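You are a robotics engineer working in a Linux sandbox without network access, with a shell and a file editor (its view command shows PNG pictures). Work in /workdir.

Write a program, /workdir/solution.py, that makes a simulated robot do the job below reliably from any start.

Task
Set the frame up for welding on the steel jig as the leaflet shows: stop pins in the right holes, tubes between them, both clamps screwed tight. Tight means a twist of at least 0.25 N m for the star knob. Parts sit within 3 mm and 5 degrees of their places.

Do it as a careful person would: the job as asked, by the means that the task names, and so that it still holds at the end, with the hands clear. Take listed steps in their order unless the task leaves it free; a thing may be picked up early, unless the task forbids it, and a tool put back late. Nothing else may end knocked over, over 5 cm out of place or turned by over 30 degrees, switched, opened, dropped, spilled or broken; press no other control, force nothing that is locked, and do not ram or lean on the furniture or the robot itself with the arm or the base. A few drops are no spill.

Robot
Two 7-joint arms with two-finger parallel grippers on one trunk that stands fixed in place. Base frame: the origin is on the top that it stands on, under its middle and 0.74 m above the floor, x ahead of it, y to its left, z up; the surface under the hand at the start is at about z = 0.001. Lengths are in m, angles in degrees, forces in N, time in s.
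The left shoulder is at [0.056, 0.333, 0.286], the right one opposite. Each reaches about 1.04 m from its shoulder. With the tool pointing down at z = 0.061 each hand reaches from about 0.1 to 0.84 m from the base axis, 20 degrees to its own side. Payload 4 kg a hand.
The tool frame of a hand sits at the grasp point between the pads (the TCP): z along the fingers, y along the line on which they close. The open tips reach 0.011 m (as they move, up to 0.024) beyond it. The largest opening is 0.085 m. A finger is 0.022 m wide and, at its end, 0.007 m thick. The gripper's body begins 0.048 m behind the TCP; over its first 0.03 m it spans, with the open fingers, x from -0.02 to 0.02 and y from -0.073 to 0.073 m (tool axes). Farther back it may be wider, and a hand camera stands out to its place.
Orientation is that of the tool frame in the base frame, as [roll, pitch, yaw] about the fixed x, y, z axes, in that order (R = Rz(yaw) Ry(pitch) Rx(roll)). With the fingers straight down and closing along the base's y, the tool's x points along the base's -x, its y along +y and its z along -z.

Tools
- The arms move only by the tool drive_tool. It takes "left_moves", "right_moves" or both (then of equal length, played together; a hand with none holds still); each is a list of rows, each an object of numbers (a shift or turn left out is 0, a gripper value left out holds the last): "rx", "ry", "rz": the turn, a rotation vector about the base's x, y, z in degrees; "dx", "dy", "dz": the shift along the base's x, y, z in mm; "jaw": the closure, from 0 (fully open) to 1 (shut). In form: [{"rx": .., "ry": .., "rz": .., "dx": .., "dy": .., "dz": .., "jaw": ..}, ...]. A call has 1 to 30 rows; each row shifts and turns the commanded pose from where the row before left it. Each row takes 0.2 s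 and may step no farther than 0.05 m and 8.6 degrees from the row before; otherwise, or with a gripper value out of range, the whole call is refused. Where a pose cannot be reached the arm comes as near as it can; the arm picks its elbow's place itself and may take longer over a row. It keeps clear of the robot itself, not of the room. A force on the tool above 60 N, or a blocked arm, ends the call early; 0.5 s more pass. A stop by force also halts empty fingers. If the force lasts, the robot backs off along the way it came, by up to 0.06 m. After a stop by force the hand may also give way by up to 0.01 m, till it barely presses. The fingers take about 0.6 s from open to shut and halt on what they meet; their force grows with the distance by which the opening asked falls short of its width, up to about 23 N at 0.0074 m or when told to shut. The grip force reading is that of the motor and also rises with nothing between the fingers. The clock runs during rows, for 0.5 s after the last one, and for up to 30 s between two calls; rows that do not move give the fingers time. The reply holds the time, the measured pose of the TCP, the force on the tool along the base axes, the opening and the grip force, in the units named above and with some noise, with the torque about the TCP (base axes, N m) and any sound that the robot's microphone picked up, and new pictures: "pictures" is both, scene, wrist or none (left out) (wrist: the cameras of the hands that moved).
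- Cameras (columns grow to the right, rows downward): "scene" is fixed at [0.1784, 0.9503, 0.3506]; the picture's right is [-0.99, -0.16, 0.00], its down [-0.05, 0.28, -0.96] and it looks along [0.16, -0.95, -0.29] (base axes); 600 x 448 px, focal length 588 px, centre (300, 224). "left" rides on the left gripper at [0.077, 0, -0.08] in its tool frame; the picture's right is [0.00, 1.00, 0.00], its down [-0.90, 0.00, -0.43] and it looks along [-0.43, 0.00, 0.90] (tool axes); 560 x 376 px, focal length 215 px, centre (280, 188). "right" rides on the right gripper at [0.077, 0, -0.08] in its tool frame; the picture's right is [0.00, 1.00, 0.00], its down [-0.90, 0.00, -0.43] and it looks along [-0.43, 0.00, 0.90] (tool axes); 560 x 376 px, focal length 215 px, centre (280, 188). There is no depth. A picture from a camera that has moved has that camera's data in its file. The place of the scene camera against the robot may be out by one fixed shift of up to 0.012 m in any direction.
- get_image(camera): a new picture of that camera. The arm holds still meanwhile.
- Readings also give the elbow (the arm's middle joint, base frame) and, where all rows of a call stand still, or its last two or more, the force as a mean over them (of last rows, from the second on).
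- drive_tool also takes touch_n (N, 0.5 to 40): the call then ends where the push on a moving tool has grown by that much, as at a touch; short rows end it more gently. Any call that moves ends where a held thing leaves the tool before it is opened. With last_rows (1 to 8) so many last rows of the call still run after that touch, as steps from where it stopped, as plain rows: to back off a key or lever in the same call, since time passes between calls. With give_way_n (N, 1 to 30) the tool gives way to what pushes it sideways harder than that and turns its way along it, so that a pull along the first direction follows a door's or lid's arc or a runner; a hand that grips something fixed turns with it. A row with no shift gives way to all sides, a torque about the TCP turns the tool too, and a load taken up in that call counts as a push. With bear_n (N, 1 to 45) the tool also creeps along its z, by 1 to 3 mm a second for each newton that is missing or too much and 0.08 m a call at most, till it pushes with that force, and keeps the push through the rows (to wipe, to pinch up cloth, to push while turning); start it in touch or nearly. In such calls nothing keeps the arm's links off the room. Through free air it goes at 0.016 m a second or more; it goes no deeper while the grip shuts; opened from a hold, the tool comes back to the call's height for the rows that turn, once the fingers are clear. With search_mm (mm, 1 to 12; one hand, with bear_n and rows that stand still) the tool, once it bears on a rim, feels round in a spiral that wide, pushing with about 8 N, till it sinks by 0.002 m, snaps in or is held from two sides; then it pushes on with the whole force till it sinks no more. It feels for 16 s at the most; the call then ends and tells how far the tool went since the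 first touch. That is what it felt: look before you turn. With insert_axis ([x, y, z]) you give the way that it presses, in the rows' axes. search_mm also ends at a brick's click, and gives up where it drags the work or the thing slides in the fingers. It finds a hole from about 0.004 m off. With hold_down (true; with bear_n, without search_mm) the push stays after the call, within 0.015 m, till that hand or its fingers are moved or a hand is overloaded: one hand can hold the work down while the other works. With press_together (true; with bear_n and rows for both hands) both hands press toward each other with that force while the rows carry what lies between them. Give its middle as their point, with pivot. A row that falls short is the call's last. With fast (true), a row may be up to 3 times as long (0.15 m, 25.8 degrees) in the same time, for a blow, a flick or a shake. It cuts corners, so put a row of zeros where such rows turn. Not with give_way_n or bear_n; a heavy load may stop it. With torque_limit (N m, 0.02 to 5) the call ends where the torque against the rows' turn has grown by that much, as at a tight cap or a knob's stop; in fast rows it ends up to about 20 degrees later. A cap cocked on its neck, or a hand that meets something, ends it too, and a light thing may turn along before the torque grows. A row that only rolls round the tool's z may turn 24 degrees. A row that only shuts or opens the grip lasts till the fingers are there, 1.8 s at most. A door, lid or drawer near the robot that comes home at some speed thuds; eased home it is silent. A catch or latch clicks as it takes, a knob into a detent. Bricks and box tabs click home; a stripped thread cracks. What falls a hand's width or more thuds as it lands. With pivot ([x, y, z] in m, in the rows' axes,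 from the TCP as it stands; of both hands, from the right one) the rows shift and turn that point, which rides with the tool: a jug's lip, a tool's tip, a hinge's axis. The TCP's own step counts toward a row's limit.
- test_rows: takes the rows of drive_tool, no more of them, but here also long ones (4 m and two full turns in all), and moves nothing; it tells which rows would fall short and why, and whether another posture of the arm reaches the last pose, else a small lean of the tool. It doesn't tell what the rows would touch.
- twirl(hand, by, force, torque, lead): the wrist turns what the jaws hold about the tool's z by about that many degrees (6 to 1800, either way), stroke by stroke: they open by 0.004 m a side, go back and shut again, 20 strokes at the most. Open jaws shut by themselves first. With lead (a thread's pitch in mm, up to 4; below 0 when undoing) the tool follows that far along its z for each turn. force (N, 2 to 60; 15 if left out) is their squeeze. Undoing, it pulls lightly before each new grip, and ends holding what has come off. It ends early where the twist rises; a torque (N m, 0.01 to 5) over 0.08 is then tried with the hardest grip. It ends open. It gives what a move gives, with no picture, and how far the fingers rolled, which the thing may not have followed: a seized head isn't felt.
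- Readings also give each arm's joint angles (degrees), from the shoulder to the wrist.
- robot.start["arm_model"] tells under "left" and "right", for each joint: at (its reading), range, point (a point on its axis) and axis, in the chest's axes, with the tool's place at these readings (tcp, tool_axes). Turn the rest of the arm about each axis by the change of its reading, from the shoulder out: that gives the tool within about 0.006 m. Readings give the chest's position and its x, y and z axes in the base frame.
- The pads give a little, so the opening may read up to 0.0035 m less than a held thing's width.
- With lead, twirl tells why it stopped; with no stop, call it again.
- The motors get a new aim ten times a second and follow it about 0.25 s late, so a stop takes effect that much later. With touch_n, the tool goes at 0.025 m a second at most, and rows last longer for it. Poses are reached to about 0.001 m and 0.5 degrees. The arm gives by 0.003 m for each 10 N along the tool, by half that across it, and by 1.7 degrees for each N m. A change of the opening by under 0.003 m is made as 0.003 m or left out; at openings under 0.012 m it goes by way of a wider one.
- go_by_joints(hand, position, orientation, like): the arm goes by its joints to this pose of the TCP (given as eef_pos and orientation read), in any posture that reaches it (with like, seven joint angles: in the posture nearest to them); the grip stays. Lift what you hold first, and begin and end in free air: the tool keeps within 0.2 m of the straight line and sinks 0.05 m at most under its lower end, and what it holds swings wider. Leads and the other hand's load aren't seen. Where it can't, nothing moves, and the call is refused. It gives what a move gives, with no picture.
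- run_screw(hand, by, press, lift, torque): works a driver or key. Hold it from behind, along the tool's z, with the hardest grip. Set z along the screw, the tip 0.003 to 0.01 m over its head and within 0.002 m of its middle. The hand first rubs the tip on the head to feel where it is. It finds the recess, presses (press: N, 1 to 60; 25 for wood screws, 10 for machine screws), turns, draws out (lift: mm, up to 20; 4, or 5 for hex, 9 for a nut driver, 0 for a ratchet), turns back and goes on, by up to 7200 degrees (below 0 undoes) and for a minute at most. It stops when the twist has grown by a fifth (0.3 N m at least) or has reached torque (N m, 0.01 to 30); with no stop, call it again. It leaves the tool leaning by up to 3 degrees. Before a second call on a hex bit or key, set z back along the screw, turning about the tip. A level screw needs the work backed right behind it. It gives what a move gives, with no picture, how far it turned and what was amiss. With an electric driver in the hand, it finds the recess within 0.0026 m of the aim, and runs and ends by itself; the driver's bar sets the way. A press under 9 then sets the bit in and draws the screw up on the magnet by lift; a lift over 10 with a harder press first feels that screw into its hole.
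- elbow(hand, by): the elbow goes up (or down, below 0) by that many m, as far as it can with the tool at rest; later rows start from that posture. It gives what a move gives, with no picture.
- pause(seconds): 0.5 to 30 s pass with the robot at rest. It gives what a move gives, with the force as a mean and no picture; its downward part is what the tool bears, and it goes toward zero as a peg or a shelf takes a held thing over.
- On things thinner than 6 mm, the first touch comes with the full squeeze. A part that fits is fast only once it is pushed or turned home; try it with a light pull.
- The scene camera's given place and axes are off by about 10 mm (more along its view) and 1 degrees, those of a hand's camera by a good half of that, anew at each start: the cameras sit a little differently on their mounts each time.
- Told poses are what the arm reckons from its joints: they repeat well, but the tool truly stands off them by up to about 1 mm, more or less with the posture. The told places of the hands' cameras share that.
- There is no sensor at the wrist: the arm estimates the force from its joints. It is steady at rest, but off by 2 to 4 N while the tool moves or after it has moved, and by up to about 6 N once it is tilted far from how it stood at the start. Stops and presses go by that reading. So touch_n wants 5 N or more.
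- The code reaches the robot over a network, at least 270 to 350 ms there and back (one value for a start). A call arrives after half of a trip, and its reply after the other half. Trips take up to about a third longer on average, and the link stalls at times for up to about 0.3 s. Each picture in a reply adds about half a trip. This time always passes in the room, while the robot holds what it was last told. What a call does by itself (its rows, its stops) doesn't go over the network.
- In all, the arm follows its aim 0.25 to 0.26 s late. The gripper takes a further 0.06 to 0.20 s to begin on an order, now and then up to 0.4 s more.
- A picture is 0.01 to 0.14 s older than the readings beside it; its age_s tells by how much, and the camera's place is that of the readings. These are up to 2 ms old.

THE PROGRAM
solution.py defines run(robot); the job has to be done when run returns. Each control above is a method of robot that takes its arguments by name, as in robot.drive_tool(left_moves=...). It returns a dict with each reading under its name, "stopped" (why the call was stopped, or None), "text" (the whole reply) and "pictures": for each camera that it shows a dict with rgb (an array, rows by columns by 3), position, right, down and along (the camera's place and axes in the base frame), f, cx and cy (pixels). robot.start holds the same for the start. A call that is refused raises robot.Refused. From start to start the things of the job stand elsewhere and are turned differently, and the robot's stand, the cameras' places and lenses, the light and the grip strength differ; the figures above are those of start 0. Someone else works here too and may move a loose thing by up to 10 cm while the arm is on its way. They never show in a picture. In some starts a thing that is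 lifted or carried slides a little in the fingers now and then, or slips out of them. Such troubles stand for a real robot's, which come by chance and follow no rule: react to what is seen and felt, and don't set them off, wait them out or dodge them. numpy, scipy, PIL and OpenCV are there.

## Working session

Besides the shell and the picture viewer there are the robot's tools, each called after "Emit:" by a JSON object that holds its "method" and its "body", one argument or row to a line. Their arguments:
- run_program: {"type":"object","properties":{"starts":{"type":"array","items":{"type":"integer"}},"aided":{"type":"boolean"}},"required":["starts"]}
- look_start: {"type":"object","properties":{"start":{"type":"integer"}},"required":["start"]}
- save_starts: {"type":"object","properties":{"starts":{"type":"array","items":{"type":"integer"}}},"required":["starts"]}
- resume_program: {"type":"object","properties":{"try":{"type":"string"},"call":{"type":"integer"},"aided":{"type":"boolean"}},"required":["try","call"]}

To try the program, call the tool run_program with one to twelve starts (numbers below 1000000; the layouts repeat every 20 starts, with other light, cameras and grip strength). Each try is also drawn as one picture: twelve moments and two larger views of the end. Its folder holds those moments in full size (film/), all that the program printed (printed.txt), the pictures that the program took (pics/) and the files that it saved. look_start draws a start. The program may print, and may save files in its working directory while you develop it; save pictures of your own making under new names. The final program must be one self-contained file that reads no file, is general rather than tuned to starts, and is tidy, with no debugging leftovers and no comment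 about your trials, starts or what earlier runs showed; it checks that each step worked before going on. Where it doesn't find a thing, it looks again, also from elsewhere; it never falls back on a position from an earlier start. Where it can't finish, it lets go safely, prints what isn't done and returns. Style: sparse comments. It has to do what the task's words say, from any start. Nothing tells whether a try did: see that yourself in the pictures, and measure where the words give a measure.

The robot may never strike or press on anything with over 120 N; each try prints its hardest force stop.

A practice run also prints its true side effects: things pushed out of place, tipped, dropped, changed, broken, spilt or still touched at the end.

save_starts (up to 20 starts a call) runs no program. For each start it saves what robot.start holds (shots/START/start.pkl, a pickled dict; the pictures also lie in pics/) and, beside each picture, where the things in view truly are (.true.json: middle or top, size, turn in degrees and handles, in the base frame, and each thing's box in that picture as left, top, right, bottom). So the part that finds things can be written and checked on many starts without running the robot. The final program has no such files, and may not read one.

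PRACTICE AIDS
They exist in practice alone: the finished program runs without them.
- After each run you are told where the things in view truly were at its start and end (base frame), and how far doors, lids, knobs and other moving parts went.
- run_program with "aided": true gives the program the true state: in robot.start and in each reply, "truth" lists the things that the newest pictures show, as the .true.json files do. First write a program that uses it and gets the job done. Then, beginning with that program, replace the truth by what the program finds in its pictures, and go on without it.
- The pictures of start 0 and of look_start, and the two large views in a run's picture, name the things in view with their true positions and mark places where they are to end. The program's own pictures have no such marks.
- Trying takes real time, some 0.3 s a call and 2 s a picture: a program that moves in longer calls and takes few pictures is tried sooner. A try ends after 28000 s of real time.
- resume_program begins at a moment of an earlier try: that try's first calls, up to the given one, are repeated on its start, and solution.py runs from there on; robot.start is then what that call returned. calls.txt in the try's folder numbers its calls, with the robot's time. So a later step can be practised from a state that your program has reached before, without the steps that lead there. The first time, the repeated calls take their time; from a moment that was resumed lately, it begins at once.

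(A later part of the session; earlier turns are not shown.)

```bash
cd /workdir && cat src/40_bench.py src/45_lookout.py
```

```text
class Part:
    def __init__(self, kind, T, strayed):
        self.kind, self.T, self.strayed = kind, T, strayed

    @property
    def middle(self):
        return apply(self.T, self.kind.middle)


class Bench:
    """What is known of the work place, and the moves among its things."""
    CELL = 0.005

    def __init__(self, robot):
        self.link = Link(robot)
        self.arms = self.link.arms
        self.jig = self.rack = None
        self.leaflet = -0.32, 0.32
        self.parts = []
        self.cells = np.dstack([*np.mgrid[-0.55:0.42:self.CELL, -0.65:0.8:self.CELL]])
        self.bare = np.zeros(self.cells.shape[:2], bool)
        self.outline = np.zeros((1, 1, 2), np.int32)

    def stands(self):
        """The leaflet stand behind the jig, and the room kept for the next work place's."""
        if self.jig is None:
            return []
        slope = pose(R=turn((0, 1, 0), 27)) @ pose((0.08, 0, 0.14))
        return [Box(self.jig @ pose((0.165, (a + b) / 2, -PLATE_Z)) @ slope, (0.08, (b - a) / 2, 0.165))
                for a, b in (self.leaflet, (0.57, 1.05))]

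    def plate(self):
        return Box(self.jig @ pose((0, 0, -PLATE_Z / 2)), (0.125, 0.175, PLATE_Z / 2))

    def studs(self):
        return [Box(self.jig @ pose((0, y, 0)), (0.004, 0.004, STUD_Z - PLATE_Z)) for y in (-0.05, 0.05)]

    def things(self, without=None):
        """What a part may rest on, besides the bench top."""
        skipped = [without] + [arm.held for arm in self.arms]
        return ([self.plate()] + [self.rack] * (self.rack is not None)
                + [box for part in self.parts if part not in skipped for box in part.kind.boxes(part.T)])

    def obstacles(self, without=None):
        fixed = [Box(pose((0, 0, -0.5)), (3, 3, 0.5))] + self.link.trunk()
        if self.jig is None:
            return fixed + [Box(pose((0.9, 0, 0)), (0.45, 3, 0.28))]
        wall = Box(self.jig @ pose((0.91, 0, 0)), (0.5, 3, 3))
        return fixed + [wall] + self.stands() + self.studs() + self.things(without)

    def floor(self, z=0.0):
        """The cells of the bench top, in the base frame."""
        return apply(self.jig, np.dstack([self.cells, np.full(self.bare.shape, z - PLATE_Z)]))

    def cell_of(self, points):
        at = np.round((apply(inv(self.jig), points)[..., :2] - self.cells[0, 0]) / self.CELL).astype(int)
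        return tuple(np.moveaxis(np.clip(at, 0, np.array(self.bare.shape) - 1), -1, 0))

    def way(self, arm, A, B, roll, gaps, load, grasp, links=()):
        """The lowest route from A to B that passes everything, or None."""
        balls, margin = np.vstack([hand_balls(gap) for gap in gaps]), 0.015
        obstacles = [*self.obstacles(load), Box(SAME, (3, 3, 0.025)), *links]
        if load:
            points = load.kind.balls
            balls = np.vstack([balls, np.c_[apply(inv(grasp), points[:, :3]), points[:, 3]]])
            margin = 0.007 + 0.03 * load.kind.length
        for height in np.arange(max(min(A[2, 3], B[2, 3]), 0.05), 0.42, 0.012):
            for pace in (1, 3, 1 / 3):
                path = arm.route(A, B, height, roll, pace)
                across = [T for P, Q in zip(path[:-2], path[1:-1]) for T in (P, (P + Q) / 2, Q)]
                if (all(0.247 < arm.posture(T)[1] < 0.732 for T in path)
                        and clearance(balls, across, obstacles) > margin):
                    return path
        return None

    def travel(self, arm, T, gap=None):
        """Takes a hand, with what it holds, to a pose; tells whether it found a way."""
        other = self.link.other(arm)
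        if T is not self.rest(arm):
            self.park(other)
        for again in (False, True):
            path = self.way(arm, arm.aim, T, arm.roll(), (arm.gap, gap or arm.gap), arm.held, arm.grasp, other.links())
            if path and arm.reaches(path):
                arm.move(path, 0.03 if arm.held else 0.048, gap)
                if not arm.held and arm.swivel() > 25:
                    arm.straighten()
                return True
            if arm.held or again or arm.swivel() < 8 or not arm.straighten():
                break
        return False

    @lru_cache
    def rest(self, arm):
        return pose(arm.foot + turn(UP, 62 * arm.side) @ (0.41, 0, 0.29), R=tool_axes(62 * arm.side + 180))

    def park(self, arm):
        rest = self.rest(arm)
        if apart(arm.aim, rest)[0] > 0.02 and not (self.travel(arm, rest) or arm.straighten(rest)):
            raise Trouble(f'the {arm.name} arm cannot get out of the way')

    def withdraw(self, arm, by):
        for way, length in product((away(arm.aim), -arm.aim[:3, 2]), (by, 0.065, 0.04)):
            T = shifted(arm.aim, way * length)
            if 0.247 < arm.posture(T)[1] < 0.73 and arm.reaches([T]):
                return arm.move(T)
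        arm.shift(away(arm.aim) * 0.04)


def around(middle, radius):
    return middle + np.c_[np.vstack([ring(radius, 12), ring(radius / 2, 6)]), np.zeros(18)]


class Lookout(Bench):
    """Finds the jig and the parts with the hand cameras."""
    STATIONS = [(0, 0.33), (0.05, -0.33), (-0.2, -0.33), (-0.22, -0.05), (-0.2, 0.25), (0.22, 0.4),
                (-0.2, 0.5), (-0.4, -0.33), (0.25, -0.38), (0, 0), (0.03, 0.55), (-0.36, 0.12)]
    LEVELS = np.array([0, RACK_Z, PLATE_Z, PLATE_Z + 0.025, PLATE_Z + 0.04])

    def __init__(self, robot):
        super().__init__(robot)
        self.last_seen = {}

    def screens(self, arm):
        return self.stands() + self.link.trunk() + self.link.other(arm).links() + arm.links()[:1]

    def look(self, arm):
        arm.move(arm.aim, pictures='wrist')
        arm.view = View(arm, self.link.reply['pictures'][arm.name], self.screens(arm))
        return arm.view

    def look_at(self, points, height, unlike=(), side=(0, 0, 0)):
        """A view of some points from above or somewhat from a side, unlike certain earlier views."""
        middle, options = points.mean(0), []
        obstacles, balls, screens = self.obstacles(), hand_balls(Arm.FULL), self.stands() + self.link.trunk()
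        for arm in self.arms:
            roll = arm.roll()
            for yaw, (lean, slant) in product(range(0, 360, 30), ((0, 6), (0, 18), (0, 32), (-20, -8), (-20, 4))):
                R = tool_axes(yaw, lean)
                eye = middle + turn(UP, yaw) @ (-height * np.tan(np.radians(slant)), 0, height)
                T = pose(eye - R @ arm.eye[:3, 3], R=R)
                cost = arm.strain(T)
                if cost < np.inf and clearance(balls, T, obstacles) > 0.02:
                    steep = unit(eye - points)[:, 2] * Camera(arm, T, Arm.FULL, screens).shows(points)
                    cost += 8 * (1 - steep.mean()) + abs(arm.posture(T)[0][6] - roll) / 400 + apart(T, arm.aim)[0]
                    cost += sum(4 * ramp(np.linalg.norm(unit(v.p - middle) - unit(eye - middle)), 0.45, 0.1) for v in unlike)
                    options.append((cost + 6 * ramp(abs(unit(eye - middle) @ side), 0.45, 0.2), arm, T))
        for _, arm, T in sorted(options, key=lambda option: option[0])[:8]:
            if self.travel(arm, T, Arm.FULL):
                return self.look(arm)
        return None

    def find_the_jig(self):
        views = [View(arm, self.link.reply['pictures'][arm.name], []) for arm in self.arms]
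        guess = max(map(find_jig, views), key=lambda found: found[1])[0]
        for arm in self.arms:
            arm.move(pose((min(arm.aim[0, 3], 0.44), arm.aim[1, 3], 0.33), R=arm.aim[:3, :3]))
        views = []
        for middle in [guess[:3, 3], *((0.33, y, PLATE_Z) for y in (0, -0.25, 0.25, -0.5, 0.5))]:
            for _ in range(2):
                view = self.look_at(around(np.minimum(middle, (0.42, 1, 1)), 0.18), 0.38, views[-1:])
                if view is None:
                    break
                views.append(view)
                jig, count = find_jig(view)
                if count > 26:
                    self.jig = jig
                    return view.arm
                if count < 14:
                    break
                middle = jig[:3, 3]
        raise Stuck('the jig was not found')

    def calibrate(self, arm):
        """Finds how the camera sits on the hand, and the jig to a fraction of a millimetre."""
        views, side = [], np.sign(arm.roll()) or 1
        obstacles, balls, holes = self.obstacles(), hand_balls(Arm.FULL), apply(self.jig, HOLES)
        for roll, height in ((115, 0.2), (60, 0.15), (0, 0.24), (-60, 0.15), (-115, 0.2), (-90, 0.27), (30, 0.2)):
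            options = []
            for x, y in product((-0.12, -0.06, 0, 0.05), np.arange(-0.18, 0.19, 0.06)):
                p = apply(self.jig, (x, y, height - PLATE_Z))
                T = pose(p, R=tool_axes(heading(p - arm.foot) + 180 + side * roll))
                if arm.strain(T) < np.inf and clearance(balls, T, obstacles) > 0.02:
                    spread = min([0.14] + [np.linalg.norm(p[:2] - v.tool[:2, 3]) for v in views])
                    count = Camera(arm, T, Arm.FULL, []).shows(holes).sum()
                    options.append((arm.strain(T) - min(count, 24) / 6 - 14 * spread, T))
            if options and self.travel(arm, min(options, key=lambda option: option[0])[1], Arm.FULL):
                views.append(self.look(arm))
            if len(views) >= 5:
                eye, jig, good = calibrate(views, arm.eye, self.jig)
                if good:
                    arm.eye, arm.jig, self.jig = eye, jig, jig
                    arm.white = plate_colour(views, jig)
                    return views
        raise Stuck(f'the {arm.name} camera could not be set by the jig')

    def find_the_leaflet(self, views):
        y = np.arange(-0.45, 0.45, 0.005)
        foot = apply(self.jig, np.c_[np.full_like(y, 0.181), y, np.full_like(y, 0.015 - PLATE_Z)])
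        paper = 0
        for view in views:
            view.screens = view.screens[len(self.stands()):]
            paper = paper + view.shows(foot) * (1 - 2 * sample(view.tints['green'], view.project(foot)))
        middle = y[np.convolve(np.clip(paper, -1, 1), np.ones(85), 'same').argmax()]
        if abs(middle) < 0.2:
            self.leaflet = middle - 0.22, middle + 0.22

    def fit(self, kind, T, views, spread, without=None):
        seated = kind is PIN and T[2, 2] > 0.95
        seat = [Box(T @ pose((0, 0, -0.02)), (0.05, 0.05, 0.02))] * int(seated)
        return Fit(kind, T, views, self.things(without) + seat).refine(spread)

    def plausible(self, fit):
        """Whether a fit is good and leaves the part over the bench and outside everything else."""
        middle = apply(fit.T, fit.kind.middle)
        inner = middle + 0.6 * (apply(fit.T, fit.kind.skin[:, :3]) - middle)
        inner = inner[inner[:, 2] > middle[2] - 0.002]
        others = self.things() + self.stands() + self.link.trunk()
        return (fit.good and cv2.pointPolygonTest(self.outline, np.float32(self.cell_of(middle)), True) > -3
                and clearance(np.c_[inner, np.zeros(len(inner))], SAME, others) > -0.003)

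    def note(self, kind, T, strayed=False):
        part = Part(kind, T, strayed)
        self.parts.append(part)
        if part.middle[2] < 0.022:
            self.bare |= kind.boxes(T)[0].distance(self.floor(part.middle[2])) < 0.02
        return part

    def missing(self, kind):
        return kind.count - sum(part.kind is kind for part in self.parts)

    def map_bench(self, view):
        floor = self.floor()
        seen = view.shows(floor) & (np.linalg.norm(floor - view.p, axis=2) < 0.55)
        self.bare |= seen & (sample(view.tints['green'], view.project(floor)) > 0.6)
        solid = np.argwhere(ndimage.binary_opening(self.bare, iterations=2))
        if len(solid):
            self.outline = cv2.convexHull(solid.astype(np.int32))

    def scan(self, view, kinds, middle, radius):
        """Takes in the parts that stand upright in a view, on the bench top or in the rack."""
        for kind in kinds:
            for _, T in candidates(view, kind, SAME, RACK_Z * (kind is PIN), middle, radius, 2 * kind.count + 2):
                if all(np.linalg.norm(part.T[:3, 3] - T[:3, 3]) > 0.015 for part in self.parts):
                    fit = self.fit(kind, T, [view], kind.level(3))
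                    if fit.shown > 0.99 and self.plausible(fit) and self.missing(kind):
                        self.note(kind, fit.T)
        pins = np.array([part.T[:2, 3] for part in self.parts if part.kind is PIN])
        if self.rack is None and len(pins) == PIN.count:
            (x, y), size, yaw = cv2.minAreaRect((pins * 1000).astype(np.float32))
            self.rack = Box(pose((x / 1000, y / 1000, RACK_Z / 2), yaw), (*(np.array(size) / 2000 + 0.029), RACK_Z / 2))

    def survey(self):
        views = {station: [] for station in self.STATIONS}
        for station in self.STATIONS * 2:
            kinds = [kind for kind in KINDS if self.missing(kind)]
            if not kinds:
                return
            middle = apply(self.jig, (*station, -PLATE_Z))
            view = self.look_at(around(middle, 0.16), 0.36, views[station])
            if view:
                views[station].append(view)
                self.map_bench(view)
                self.scan(view, kinds, middle, 0.27)

    def at_rest(self, kind, T, floor, view):
        """How a part that seems to lie at T on a level floor would rest on the things there, or None."""
        middle, along = apply(T, kind.middle), pose(yaw=heading(T[:, 0]))
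        s = np.linspace(-1, 1, 31) * (kind.length / 2 - 0.006) * kind.slender
        z = np.arange(0.001, 0.1, 0.002)
        column = (middle * (1, 1, 0) + s[:, None] * along[:3, 0])[:, None] + z[:, None] * UP
        inside = np.any([box.distance(column) < 0 for box in self.things()], axis=0)
        heights, slopes = (inside * (z + 0.001)).max(1), np.linspace(-0.6, 0.6, 121)
        levels = (heights - slopes[:, None] * s).max(1)
        k = (levels + 0.005 * np.abs(slopes)).argmin()
        if abs(levels[k] - floor) > 0.012:
            return None
        ray = view.p - middle
        tilt = pose(middle, R=turn(along[:3, 1], -np.degrees(np.arctan(slopes[k])))) @ pose(-middle)
        return shifted(tilt @ T, ray / ray[2] * (levels[k] - floor))

    def sightings(self, kind, view, middle, radius, hints=()):
        """The ways in which a stray part may lie near a point, going by one view."""
        guesses, kept = [], list(hints)
        for stance, floor in product(kind.stances, (0, 0.018, 0.035, 0.055, 0.075)):
            for score, T in candidates(view, kind, stance, floor, middle, radius, 6 + kind.count):
                guesses.append((score + 0.1 * (stance is SAME), self.at_rest(kind, T, floor, view)))
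        for _, T in sorted(guesses, key=lambda guess: -guess[0]):
            if T is not None and not any(np.less(apart(kind.alike(T, other), other), (0.005, 10)).all() for other in kept):
                kept.append(T)
        fits = [self.fit(kind, T, [view], kind.loose(3)) for T in kept[:20]]
        return sorted((fit for fit in fits if fit.match > 0.6 and fit.tint > 0.3 and fit.shown > 0.4),
                      key=lambda fit: -fit.agreement - 0.15 * self.plausible(fit))

    def levelled(self, fit):
        """A fit made exactly level if it nearly is, on the nearest known height."""
        kind, T = fit.kind, fit.T
        if kind is PIN and abs(T[2, 2]) < 0.99:
            T = fit.T = T @ pose(yaw=heading(T[2, :2]) - 90)
        axis = T[:3, np.abs(T[2, :3]).argmax()]
        axis = axis * np.sign(axis[2])
        lean, middle = np.degrees(np.arccos(min(axis[2], 1))), apply(T, kind.middle)
        if lean < 12 and abs(T[2, 0]) * kind.length * kind.slender < 0.007:
            T = pose(middle, R=turn(unit(np.cross(axis, UP)), lean)) @ pose(-middle) @ T
            base = T[2, 3] if T[2, 2] > 0.99 else apply(T, kind.balls[:, :3])[:, 2].min()
            drop = min(self.LEVELS - base, key=abs)
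            level = self.fit(kind, shifted(T, UP * drop), fit.views, kind.level(2))
            if abs(drop) < 0.006 and self.evidence(level) > 0.8 * self.evidence(fit):
                return level
        return fit

    @staticmethod
    def evidence(fit):
        """How many edges bear a fit out, allowing each view its own small error of place."""
        spread = np.array([0.0007, 0.0007, 0.0007, 0.003, 0.003, 0.003])
        frame = pose(apply(fit.T, fit.kind.middle))
        return sum(Fit(fit.kind, fit.T, [view], fit.boxes).settle(frame, spread).evidence for view in fit.views)

    def identify(self, kind, guesses, views):
        """The pose, among some guesses and their lookalikes, that the views bear out best, or None."""
        fits = [self.fit(kind, T, views, kind.loose(4)) for T in guesses]
        for T in [fit.T for fit in sorted(fits, key=lambda fit: -fit.evidence)[:2] if fit.match > 0.5]:
            fits += [self.fit(kind, T @ twin, views, kind.loose(2)) for twin in kind.twins]
        fits = [fit for fit in fits if fit.shown > 0.6 and self.plausible(fit)]
        if not fits:
            return None
        best = max(fits, key=lambda fit: self.evidence(fit) * (fit.agreement + 0.06 * abs(fit.T[2, 2])) ** 2)
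        return self.levelled(best).T

    def seek(self, kind, near, hints=()):
        """Looks for a stray part, first near a point and then all over the bench."""
        near = near * (1, 1, 0)
        stations = sorted(apply(self.jig, np.c_[self.STATIONS, np.full(len(self.STATIONS), -PLATE_Z)]),
                          key=lambda station: np.linalg.norm(station - near))
        tried = []
        for middle, radius in [(near, 0.11), (near, 0.18), (near, 0.18)] + [(station, 0.2) for station in stations]:
            first = self.look_at(around(middle, radius + kind.length / 4), 0.22 + 0.7 * radius, tried[-2:])
            if first is None:
                continue
            tried.append(first)
            self.map_bench(first)
            guesses = [fit.T for fit in self.sightings(kind, first, middle, radius + 0.04, hints)[:8]]
            if not guesses:
                continue
            middle = apply(guesses[0], kind.middle)
            side = guesses[0][:3, 2] * (kind is LONG and abs(guesses[0][2, 2]) < 0.5)
            second = self.look_at(around(middle, 0.03 + kind.length / 2), 0.2 + 0.3 * kind.length, [first], side)
            if second:
                guesses += [fit.T for fit in self.sightings(kind, second, middle, 0.07)[:4]]
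                T = self.identify(kind, guesses, [first, second])
                if T is not None:
                    return self.note(kind, T, strayed=True)
        return None

    def find_again(self, part):
        self.parts.remove(part)
        self.last_seen[part.kind] = part.middle
        on_plate = shifted(part.T, UP * (PLATE_Z + part.kind.middle[2] - part.middle[2]))
        self.seek(part.kind, part.middle, [part.T, on_plate])

    def spot(self, part, view):
        """Measures a part anew; tells whether it is still there."""
        kind, level = part.kind, np.abs(part.T[2, :3]).max() > 0.99999
        for mm in (2, 6):
            fit = self.fit(kind, part.T, [view], kind.level(mm) if level else (mm, mm, 1, 2, 1, kind.level(mm)[5]), part)
            if fit.good or mm == 2 and fit.match > 0.8 and fit.tint > 0.45:
                part.T = kind.alike(fit.T, part.T)
                return True
        return False

    def in_hand(self, arm, kind, view):
        """Measures how a part sits in the fingers."""
        known = Fit(kind, view.tool @ inv(arm.grasp), [view]).rate()
        for mm, degrees in ((2, 3), (5, 8), (12, 15)):
            fit = Fit(kind, known.T, [view]).refine((mm, 0.5, mm, 0.3, degrees, 0.3 if kind.slender else 3), view.tool)
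            # An edge behind a slender part can pass for its end, so a jump has to fit clearly better.
            jump = apart(fit.T, known.T)[0] > 0.0007
            if kind.slender and known.agreement > 0.6 and fit.match < known.match + 0.03 * jump:
                return True
            if fit.agreement > 0.6:
                arm.grasp = inv(kind.alike(fit.T, known.T)) @ view.tool
                return True
        return False
```

```bash
cd /workdir && cat src/48_handler.py src/50_job.py src/90_run.py
```

```text
Stop = namedtuple('Stop', 'cost T gap roll')
Plan = namedtuple('Plan', 'cost arm grip pick drop path', defaults=[None])


class Handler(Lookout):
    """Takes parts up and lays them down."""
    STEEPEST, SLANT_COST = 66, 1 / 12

    def __init__(self, robot):
        super().__init__(robot)
        self.shunned = []

    def dislike(self, arm, tool):
        """The cost of coming near poses that have failed with this arm."""
        gaps = [apart(tool, T) for other, T in self.shunned if other is arm]
        cost = sum(1.5 + 6 * ramp(askew, 25, 8) for off, askew in gaps if off < 0.05)
        return cost if cost < 7 else np.inf

    def stops(self, arm, kind, T, grip, spares, obstacles):
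        """The ways in which a hand can stand with a grip at a part that lies at T."""
        found, obstacles = [], obstacles + self.link.berth(arm)
        for same in T @ kind.symmetries:
            tool = same @ grip.T
            slant = np.degrees(np.arccos(np.clip(-tool[2, 2], -1, 1)))
            if slant > self.STEEPEST or arm.strain(shifted(tool, UP * 0.07)) == np.inf:
                continue
            cost = arm.strain(tool) + self.dislike(arm, tool) + slant * self.SLANT_COST
            if cost == np.inf:
                continue
            way = [shifted(tool, away(tool) * h) for h in (0, 0.012, 0.03, 0.06)]
            for k, gap in enumerate(np.add(grip.width, spares)):
                balls = hand_balls(gap)
                body = balls[balls[:, 3] > 0.005]
                room = clearance(balls, way, obstacles)
                if room > 0.001 and clearance(body, tool, kind.boxes(same)) > -0.001:
                    crowd = ramp(clearance(body, way, obstacles), 0.02, 0) + ramp(room, 0.0025, 0)
                    found.append(Stop(cost + crowd + k / 2, tool, gap, arm.posture(tool)[0][6]))
                    break
        return found

    def picks(self, part, T):
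        """A function that gives the stops at which an arm can take a part at T by one of its grips."""
        obstacles = self.obstacles(part)

        @lru_cache(None)
        def of(arm, k):
            found = []
            for stop in self.stops(arm, part.kind, T, part.kind.grips[k], (0.012, 0.007), obstacles):
                off, askew = apart(shifted(stop.T, UP * 0.1), arm.aim)
                tips = apply(stop.T, np.outer((1, -1), (0, stop.gap / 2 + 0.008, 0)) + (0, 0, 0.02))
                unknown = (tips[:, 2] < 0.02) & ~self.bare[self.cell_of(tips)]
                found.append(stop._replace(cost=stop.cost + off + askew / 300 + unknown.mean()))
            return found
        return of

    def plans(self, part, T, goal, picks):
        """The ways to take a part from T to a goal, the handiest first."""
        kind, obstacles, found = part.kind, self.obstacles(part), []
        slants = np.array([kind.slants(T), kind.slants(goal)])
        bounds = [grip.cost for grip in kind.grips] + slants.sum(0) * self.SLANT_COST
        for k in np.argsort(bounds):
            if slants[:, k].max() > self.STEEPEST:
                continue
            found.sort(key=lambda plan: -plan.cost)
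            while found and found[-1].cost < bounds[k] + 0.3:
                yield found.pop()
            grip = kind.grips[k]
            for arm in self.arms:
                drops = picks(arm, k) and self.stops(arm, kind, goal, grip, (0.006,), obstacles)
                pairs = [Plan(grip.cost + pick.cost + drop.cost + abs(drop.roll - pick.roll) / 150, arm, grip, pick, drop)
                         for pick, drop in product(picks(arm, k), drops)]
                found += sorted(pairs, key=lambda plan: plan.cost)[:4]
        yield from sorted(found, key=lambda plan: plan.cost)

    def plan(self, part, T, goal, picks=None):
        """The handiest way to take a part from T to a goal for which there is a route, or None."""
        failed = []
        for plan in self.plans(part, T, goal, picks or self.picks(part, T)):
            if any(arm is plan.arm and max(apart(a, plan.pick.T)[1], apart(b, plan.drop.T)[1]) < 20 for arm, a, b in failed):
                continue
            over = shifted(plan.drop.T, UP * 0.04)
            path = self.way(plan.arm, plan.pick.T, over, plan.pick.roll, [plan.grip.width], part, plan.grip.T)
            if path:
                return plan._replace(path=path)
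            failed.append((plan.arm, plan.pick.T, plan.drop.T))
            if len(failed) > 10:
                break
        return None

    def free_spots(self, part):
        """Poses on the bench top with room for a part, the handiest first."""
        floor = self.floor(0.012)
        room = ndimage.distance_transform_edt(ndimage.binary_closing(self.bare, iterations=2)) * self.CELL
        room = np.min([room] + [box.distance(floor) for box in self.obstacles(part)[1:]], axis=0)
        line = np.outer(np.linspace(-0.5, 0.5, 9), (part.kind.length, 0, 0))
        spots = []
        for p, yaw in product(floor[::8, ::8][room[::8, ::8] > 0.035] * (1, 1, 0), range(0, 360, 30)):
            T = pose(p, yaw)
            clear = room[self.cell_of(apply(T, line))].min()
            if clear > 0.03:
                reach = min(abs(np.linalg.norm(p - arm.foot) - 0.43) for arm in self.arms)
                spots.append((3 * np.linalg.norm(p - part.middle) + 8 * reach - 40 * min(clear, 0.07) + CHANCE.random(), T))
        return [T for _, T in sorted(spots, key=lambda spot: spot[0])[:50]]

    def detour(self, part, goal=None):
        """A plan that lays a part down where it can go on to a goal, or else as upright as can be."""
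        picks, spots, fallback = self.picks(part, part.T), self.free_spots(part), None
        for release, stance in part.kind.releases():
            plans = ((self.plan(part, part.T, spot @ release, picks), spot @ stance) for spot in spots)
            for plan, after in islice((each for each in plans if each[0]), 4):
                if goal is None or self.plan(part, after, goal):
                    return plan
                fallback = fallback or plan
        return fallback

    def shun(self, arm, T):
        self.shunned.append((arm, T))
        return False

    def pick(self, part, plan):
        """Takes a part up by a plan; gives False if that has to be planned anew."""
        arm, pick, before = plan.arm, plan.pick.T, part.T
        hover = 0.14 if part.kind is LONG else 0.085
        hovers = [shifted(pick, way * h) for h in (hover, hover - 0.03) for way in (away(pick), UP)]
        if not any(arm.strain(T) < np.inf and self.travel(arm, T, plan.pick.gap) for T in hovers):
            return self.shun(arm, pick)
        if not self.spot(part, self.look(arm)):
            self.shun(arm, pick)
            self.find_again(part)
            raise Trouble(f'the {part.kind.name} is not where it was')
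        off, askew = apart(part.T, before)
        if off > 0.006 or askew > 8:
            return False
        pick = part.T @ inv(before) @ pick
        start = shifted(pick, away(pick) * 0.036)
        if not arm.reaches([start, pick, *plan.path, plan.drop.T]):
            return self.shun(arm, plan.drop.T if arm.reaches([start, pick, plan.path[0]]) else pick)
        arm.move(start)
        if arm.shift(pick[:3, 3] - arm.at[:3, 3], step=0.005, touch_n=9):
            arm.shift(away(pick) * 0.0015)
        if apart(arm.at, pick)[0] < 0.005:
            if self.close_on(arm, part, pick, plan.grip):
                return True
            arm.grip(plan.pick.gap)
        arm.move(shifted(pick, away(pick) * 0.06))
        return self.shun(arm, pick)

    def close_on(self, arm, part, pick, grip):
        """Shuts the fingers; tells whether they hold the part as they should."""
        arm.grip(0)
        if abs(arm.gap - grip.width) > 0.004:
            arm.grip(0)
        if abs(arm.gap - grip.width) > 0.004:
            return False
        arm.grasp = grip.T @ pose(apply(inv(pick), arm.at[:3, 3]) * (1, 0, 1))
        if part.kind.slender and not self.in_hand(arm, part.kind, self.look(arm)):
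            return False
        arm.held, arm.width, part.T = part, arm.gap, pick @ inv(grip.T)
        return True

    def take(self, part, planner):
        """Takes a part up by the first plan that works; gives that plan, or None if there is none."""
        for _ in range(12):
            plan = planner()
            if plan is None or self.pick(part, plan):
                return plan
        self.find_again(part)
        raise Trouble(f'the {part.kind.name} could not be taken')

    def release(self, arm):
        part, arm.held = arm.held, None
        part.T, part.strayed = arm.at @ inv(arm.grasp), True
        arm.grip(min(arm.gap + 0.007, Arm.FULL))
        self.withdraw(arm, 0.13 if part.kind is LONG else 0.09)
        return part

    def set_down(self, arm, T):
        """Lays the held part down at T, or failing that where it is, and finds out how it lies."""
        depth = arm.at[2, 3]
        if self.travel(arm, shifted(T @ arm.grasp, UP * 0.06)):
            self.in_hand(arm, arm.held.kind, self.look(arm))
            arm.move(shifted(T @ arm.grasp, UP * 0.03))
            depth = 0.036
        else:
            self.shun(arm, T @ arm.grasp)
        arm.shift(-UP * depth, step=0.005, touch_n=6)
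        self.find_again(self.release(arm))

    def lay_aside(self, part, goal=None):
        plan = self.take(part, lambda: self.detour(part, goal))
        if plan:
            self.set_down(plan.arm, plan.drop.T @ inv(plan.grip.T))
        return plan is not None

    def free_hands(self):
        """After a mishap: puts back what is held, and looks for what has slipped out."""
        for arm in self.arms:
            if arm.held and not arm.lost_hold:
                try:
                    self.set_down(arm, arm.held.T)
                except Trouble:
                    if arm.held and not arm.lost_hold:
                        arm.shift(-UP * arm.at[2, 3], step=0.005, touch_n=6)
                        self.find_again(self.release(arm))
            if arm.held:
                part, arm.held = arm.held, None
                part.T = arm.at @ inv(arm.grasp)
                self.withdraw(arm, 0.08)
                self.find_again(part)


class Slot:
    """A place on the jig; entry is the height from which a part goes straight down into it."""

    def __init__(self, kind, p, yaw, entry):
        self.kind, self.nominal, self.entry = kind, pose(p, yaw), entry
        self.part = self.found = None
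        self.tries = 0
        self.tight = False

    def __str__(self):
        return '{} at x = {:.0f} mm, y = {:.0f} mm on the jig'.format(self.kind.name, *self.nominal[:2, 3] * 1000)

    @property
    def done(self):
        return self.part is not None and (self.tight or self.kind is not KNOB)

    def holds(self, found):
        """Whether a part found at this pose on the jig sits well."""
        if found is None or self.kind.tilt(found) > 3:
            return False
        off, askew = apart(self.kind.alike(found, self.nominal), self.nominal)
        return off < 0.0024 and (askew < 3 or not self.kind.slender)


class Job(Handler):
    NUDGES = np.array([(0, 0), (0, 0), (0, 1), (0, -1), (1, 0), (-1, 0), (1.2, 1.2), (-1.2, -1.2)]) * 0.001
    THREAD = 0.0097

    def __init__(self, robot):
        super().__init__(robot)
        pins = [(x * u, y * v, 0) for y, x, (u, v) in product((-1, 1), (1, -1), ((0.05, 0.15), (0.1, 0.1)))]
        self.slots = ([Slot(PIN, p, 0, 0.02) for p in sorted(pins, key=lambda p: p[1])]
                      + [Slot(LONG, (0.0735 * s, 0, 0), 90 * s, 0.038) for s in (1, -1)]
                      + [Slot(SHORT, (0, 0.1235 * s, 0), 90 + 90 * s, 0.038) for s in (1, -1)]
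                      + [Slot(CROSS, (0, 0, 0), 0, 0.025)]
                      + [Slot(BAR, (0, 0.05 * s, 0.025), 0, 0.027) for s in (1, -1)]
                      + [Slot(KNOB, (0, 0.05 * s, 0.04 + self.THREAD), 0, 0.004) for s in (1, -1)])

    def placed(self, kind):
        return [slot for slot in self.slots if slot.kind is kind and slot.part]

    def loose(self):
        return [part for part in self.parts if all(slot.part is not part for slot in self.slots)]

    def goal(self, slot):
        """Where on the jig to set a part down, given where its neighbours have come to lie."""
        goal, longs = slot.nominal, [other.found[:2, 3] - other.nominal[:2, 3] for other in self.placed(LONG)]
        if slot.kind is LONG:
            return goal @ pose((0, -0.001, 0))
        if slot.kind is SHORT and len(longs) == 2:
            s = np.sign(goal[1, 3])
            far, near = s * longs[0][1] - longs[0][0], s * longs[1][1] + longs[1][0]
            return shifted(goal, np.clip(((near - far) / 2, s * (near + far + 0.002) / 4, 0), -0.0008, 0.0008))
        if slot.kind is CROSS and len(longs) == 2:
            return pose((*np.mean(longs, 0), 0), heading((0.13, longs[0][1] - longs[1][1])))
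        return goal

    def approach(self, arm, slot, seat):
        """Lines the held part up just over whatever it has to pass closely; tells whether it got there."""
        steps = np.array([0.0095, 0.007, 0.005, 0.003])
        if slot.kind not in (LONG, SHORT):
            arm.home_in(seat, slot.entry + steps)
            return True
        inward = self.jig[:3, :3] @ slot.nominal[:3, 1]
        mitres = 0.025 * bool(self.placed(SHORT if slot.kind is LONG else LONG))
        arm.move(shifted(seat, inward * 0.003 + UP * (slot.entry + 0.008)))
        if arm.shift(-UP * (slot.entry + 0.008 - mitres - steps[0]), step=0.005, touch_n=7):
            return False
        to_pins = 0.0014 + (inv(slot.nominal) @ self.goal(slot))[1, 3]
        arm.home_in(shifted(seat, -inward * to_pins * bool(mitres)), mitres + steps)
        if mitres and not arm.shift(-UP * 0.008, step=0.003, touch_n=6):
            arm.shift(inward * to_pins - UP * 0.012, step=0.003, touch_n=8)
        return True

    def insert(self, arm, slot, end):
        """Brings the held part over its place and down into it."""
        kind, goal, slide = slot.kind, self.goal(slot), np.zeros(3)
        turned = inv(self.jig @ goal) @ end
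        seat = arm.jig @ goal @ turned @ arm.grasp
        over = UP * (slot.entry + 0.016)
        if not self.travel(arm, shifted(seat, over)):
            self.shun(arm, seat)
            raise Trouble(f'no way to the place of the {slot}')
        for k, nudge in enumerate(self.NUDGES):
            view = self.look(arm)
            self.in_hand(arm, kind, view)
            axis = (view.tool @ inv(arm.grasp))[:3, 0]
            if k and kind.slender and abs(axis[2]) > 0.03:
                # One end was caught and the part has tipped in the fingers: go toward the low end.
                slide, nudge = slide - 0.0012 * np.sign(axis[2]) * axis * (1, 1, 0), (0, 0)
            seat = shifted(register(view, arm.jig) @ goal @ turned @ arm.grasp, slide + (*nudge, 0))
            room = clearance(hand_balls(arm.gap), seat, self.obstacles())
            if room < -0.0015 or not arm.reaches([shifted(seat, over), seat]):
                break
            if self.approach(arm, slot, seat):
                arm.shift(UP * (seat[2, 3] - 0.004 - arm.at[2, 3]), step=0.003, touch_n=6)
                if arm.at[2, 3] - seat[2, 3] < (0.0016 if kind in (CROSS, KNOB) else 0.004):
                    return
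            arm.move(shifted(seat, over), step=0.02)
        raise Trouble(f'the {slot} does not go in')

    def start_thread(self, arm):
        """Gives the knob its first turn, so that it stays on the stud when it is let go."""
        knob, obstacles = pose((arm.at @ inv(arm.grasp))[:3, 3]), self.obstacles()
        pressed = inv(knob) @ shifted(arm.aim, -UP * 0.001)
        path = list(takewhile(lambda T: arm.strain(T) < np.inf and clearance(hand_balls(arm.gap), T, obstacles) > 0.001,
                              [knob @ pose(yaw=-a) @ pressed for a in range(0, 65, 8)]))
        if path and arm.reaches(path):
            arm.move(path)

    def measure(self, part, goal, view):
        """Where on the jig a part lies that should be near a goal there, or None."""
        kind, jig = part.kind, register(view, view.arm.jig)
        fits = []
        for mm in (1.5, 6):
            fits.append(self.fit(kind, jig @ goal, [view], kind.level(mm), part))
            if fits[-1].good:
                return inv(jig) @ fits[-1].T
        faint = fits[0]
        return inv(jig) @ faint.T if faint.match > 0.65 and faint.tint > 0.45 and faint.shown > 0.5 else None

    def book(self, slot, part, found):
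        slot.part, slot.found, part.T = part, found, self.jig @ found

    def exposed(self):
        """The tubes and bars in place that nothing holds yet."""
        held_by = {LONG: self.placed(CROSS) + self.placed(BAR), SHORT: self.placed(BAR), CROSS: self.placed(BAR)}
        knobs = [slot.nominal[1, 3] for slot in self.placed(KNOB)]
        return ([slot for kind in held_by for slot in self.placed(kind) if not held_by[kind]]
                + [slot for slot in self.placed(BAR) if slot.nominal[1, 3] not in knobs])

    def inspect(self, slots, view=None):
        """Measures parts at their places; one that two views show out of place counts as loose again."""
        views, astray = [], {}
        for _ in range(2):
            if view is None and slots:
                points = np.vstack([apply(slot.part.T, slot.kind.balls[::4, :3]) for slot in slots])
                view = self.look_at(points, 0.14 + 0.35 * np.ptp(points, axis=0).max(), views)
            if view is None:
                break
            astray = {}
            for slot in slots:
                found = self.measure(slot.part, slot.found, view)
                if slot.holds(found):
                    self.book(slot, slot.part, found)
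                else:
                    astray[slot] = found
            slots, views, view = list(astray), [view], None
        for slot, found in astray.items():
            part, slot.part = slot.part, None
            if found is None:
                self.find_again(part)
            else:
                part.T = self.jig @ found

    def tighten(self, slot):
        """Screws a knob down until the twist has risen, tries it once more and looks that it is down."""
        part, grip = slot.part, min(KNOB.grips, key=lambda grip: grip.cost + grip.T[2, 2])
        stops = [(stop, arm) for arm in self.arms
                 for stop in self.stops(arm, KNOB, self.jig @ slot.nominal, grip, (0.012,), self.obstacles(part))]
        for stop, arm in sorted(stops, key=lambda each: each[0].cost + apart(each[0].T, each[1].aim)[1] / 90):
            if self.travel(arm, shifted(stop.T, UP * 0.06), stop.gap):
                break
        else:
            raise Trouble(f'no way to the {slot}')
        arm.home_in(arm.jig @ inv(self.jig) @ stop.T, (0.025, 0.012, 0.005))
        arm.shift(UP * (stop.T[2, 3] - arm.at[2, 3]), step=0.004, touch_n=9)
        stalls = 0
        for _ in range(6):
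            reply = self.link.call('twirl', hand=arm.name, by=1080, force=15, torque=0.5, lead=1.5)
            arm.aim = arm.at
            stalls = stalls + 1 if 'rose to the torque' in (reply['stopped'] or '') else 0
            firm = stalls > 1 and reply['fingers rolled'] < 15
            if firm or arm.at[2, 3] < stop.T[2, 3] - 1.4 * self.THREAD:
                break
        self.withdraw(arm, 0.08)
        view, down = self.look(arm), shifted(slot.nominal, -UP * self.THREAD)
        found = self.measure(part, down, view)
        if found is not None and apart(found, down)[0] < 0.0025:
            self.book(slot, part, found)
            slot.tight = firm
        else:
            self.inspect([slot], view)

    def place(self, slot, part):
        """Takes a part straight to its place; tells whether there is a way to."""
        plan = self.take(part, lambda: self.plan(part, part.T, self.jig @ self.goal(slot)))
        if plan:
            self.insert(plan.arm, slot, plan.drop.T @ inv(plan.grip.T))
            if slot.kind is KNOB:
                self.start_thread(plan.arm)
            self.release(plan.arm)
            self.shunned = []
            self.book(slot, part, part.kind.alike(self.goal(slot), inv(self.jig) @ part.T))
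            self.inspect([slot] + [other for other in self.exposed() if other is not slot], self.look(plan.arm))
        return plan is not None

    def fill(self, slot):
        """Does the next thing that is needed to get a part into a place."""
        goal = self.jig @ self.goal(slot)
        for part in self.loose():
            over_jig = self.plate().distance(apply(part.T, part.kind.balls[:, :3]) * (1, 1, 0)).min() < 0.001
            if part.kind is slot.kind and slot.holds(inv(self.jig) @ part.T):
                return self.book(slot, part, inv(self.jig) @ part.T)
            if part.kind is not slot.kind and over_jig and self.lay_aside(part):
                return
        parts = sorted((part for part in self.loose() if part.kind is slot.kind),
                       key=lambda part: np.linalg.norm(part.middle - goal[:3, 3]) - part.strayed)
        if not parts:
            if not self.seek(slot.kind, self.last_seen.get(slot.kind, goal[:3, 3])):
                raise Stuck(f'no {slot.kind.name} can be found')
            return
        for part in parts:
            if self.place(slot, part) or self.lay_aside(part, goal):
                return
        for other in self.loose():
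            near = clearance(slot.kind.balls, parts[0].T, other.kind.boxes(other.T)) < 0.03
            if other not in parts and near and self.lay_aside(other):
                return
        self.shunned = []
        self.find_again(parts[0])

    def work(self):
        first = self.find_the_jig()
        self.find_the_leaflet(self.calibrate(first) + self.calibrate(self.link.other(first)))
        self.survey()
        self.assemble()

    def assemble(self):
        mishap = False
        while slot := next((slot for slot in self.slots if not slot.done), None):
            slot.tries += 1
            if slot.tries > 25:
                raise Stuck(f'too many tries at the {slot}')
            try:
                if mishap:
                    self.free_hands()
                    self.inspect(self.exposed())
                elif slot.part:
                    self.tighten(slot)
                else:
                    self.fill(slot)
                slot.tries, mishap = slot.tries - mishap, False
            except (Trouble, self.link.robot.Refused):
                mishap = True

    def stand_clear(self):
        """Lets go of anything still held and takes both hands away from the work."""
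        for arm in sorted(self.arms, key=lambda arm: arm.held is None):
            try:
                if arm.held and not arm.lost_hold:
                    arm.shift(-UP * arm.at[2, 3], step=0.005, touch_n=6)
                if arm.held:
                    self.release(arm)
                self.park(arm)
            except (Trouble, self.link.robot.Refused) as trouble:
                print(f'The {arm.name} hand is not clear:', trouble)


def run(robot):
    job = Job(robot)
    try:
        job.work()
    except (Stuck, Trouble, robot.Refused) as reason:
        print('Stopped:', reason)
    finally:
        job.stand_clear()
    for slot in job.slots:
        if not slot.done:
            print('Not done:', slot)
```

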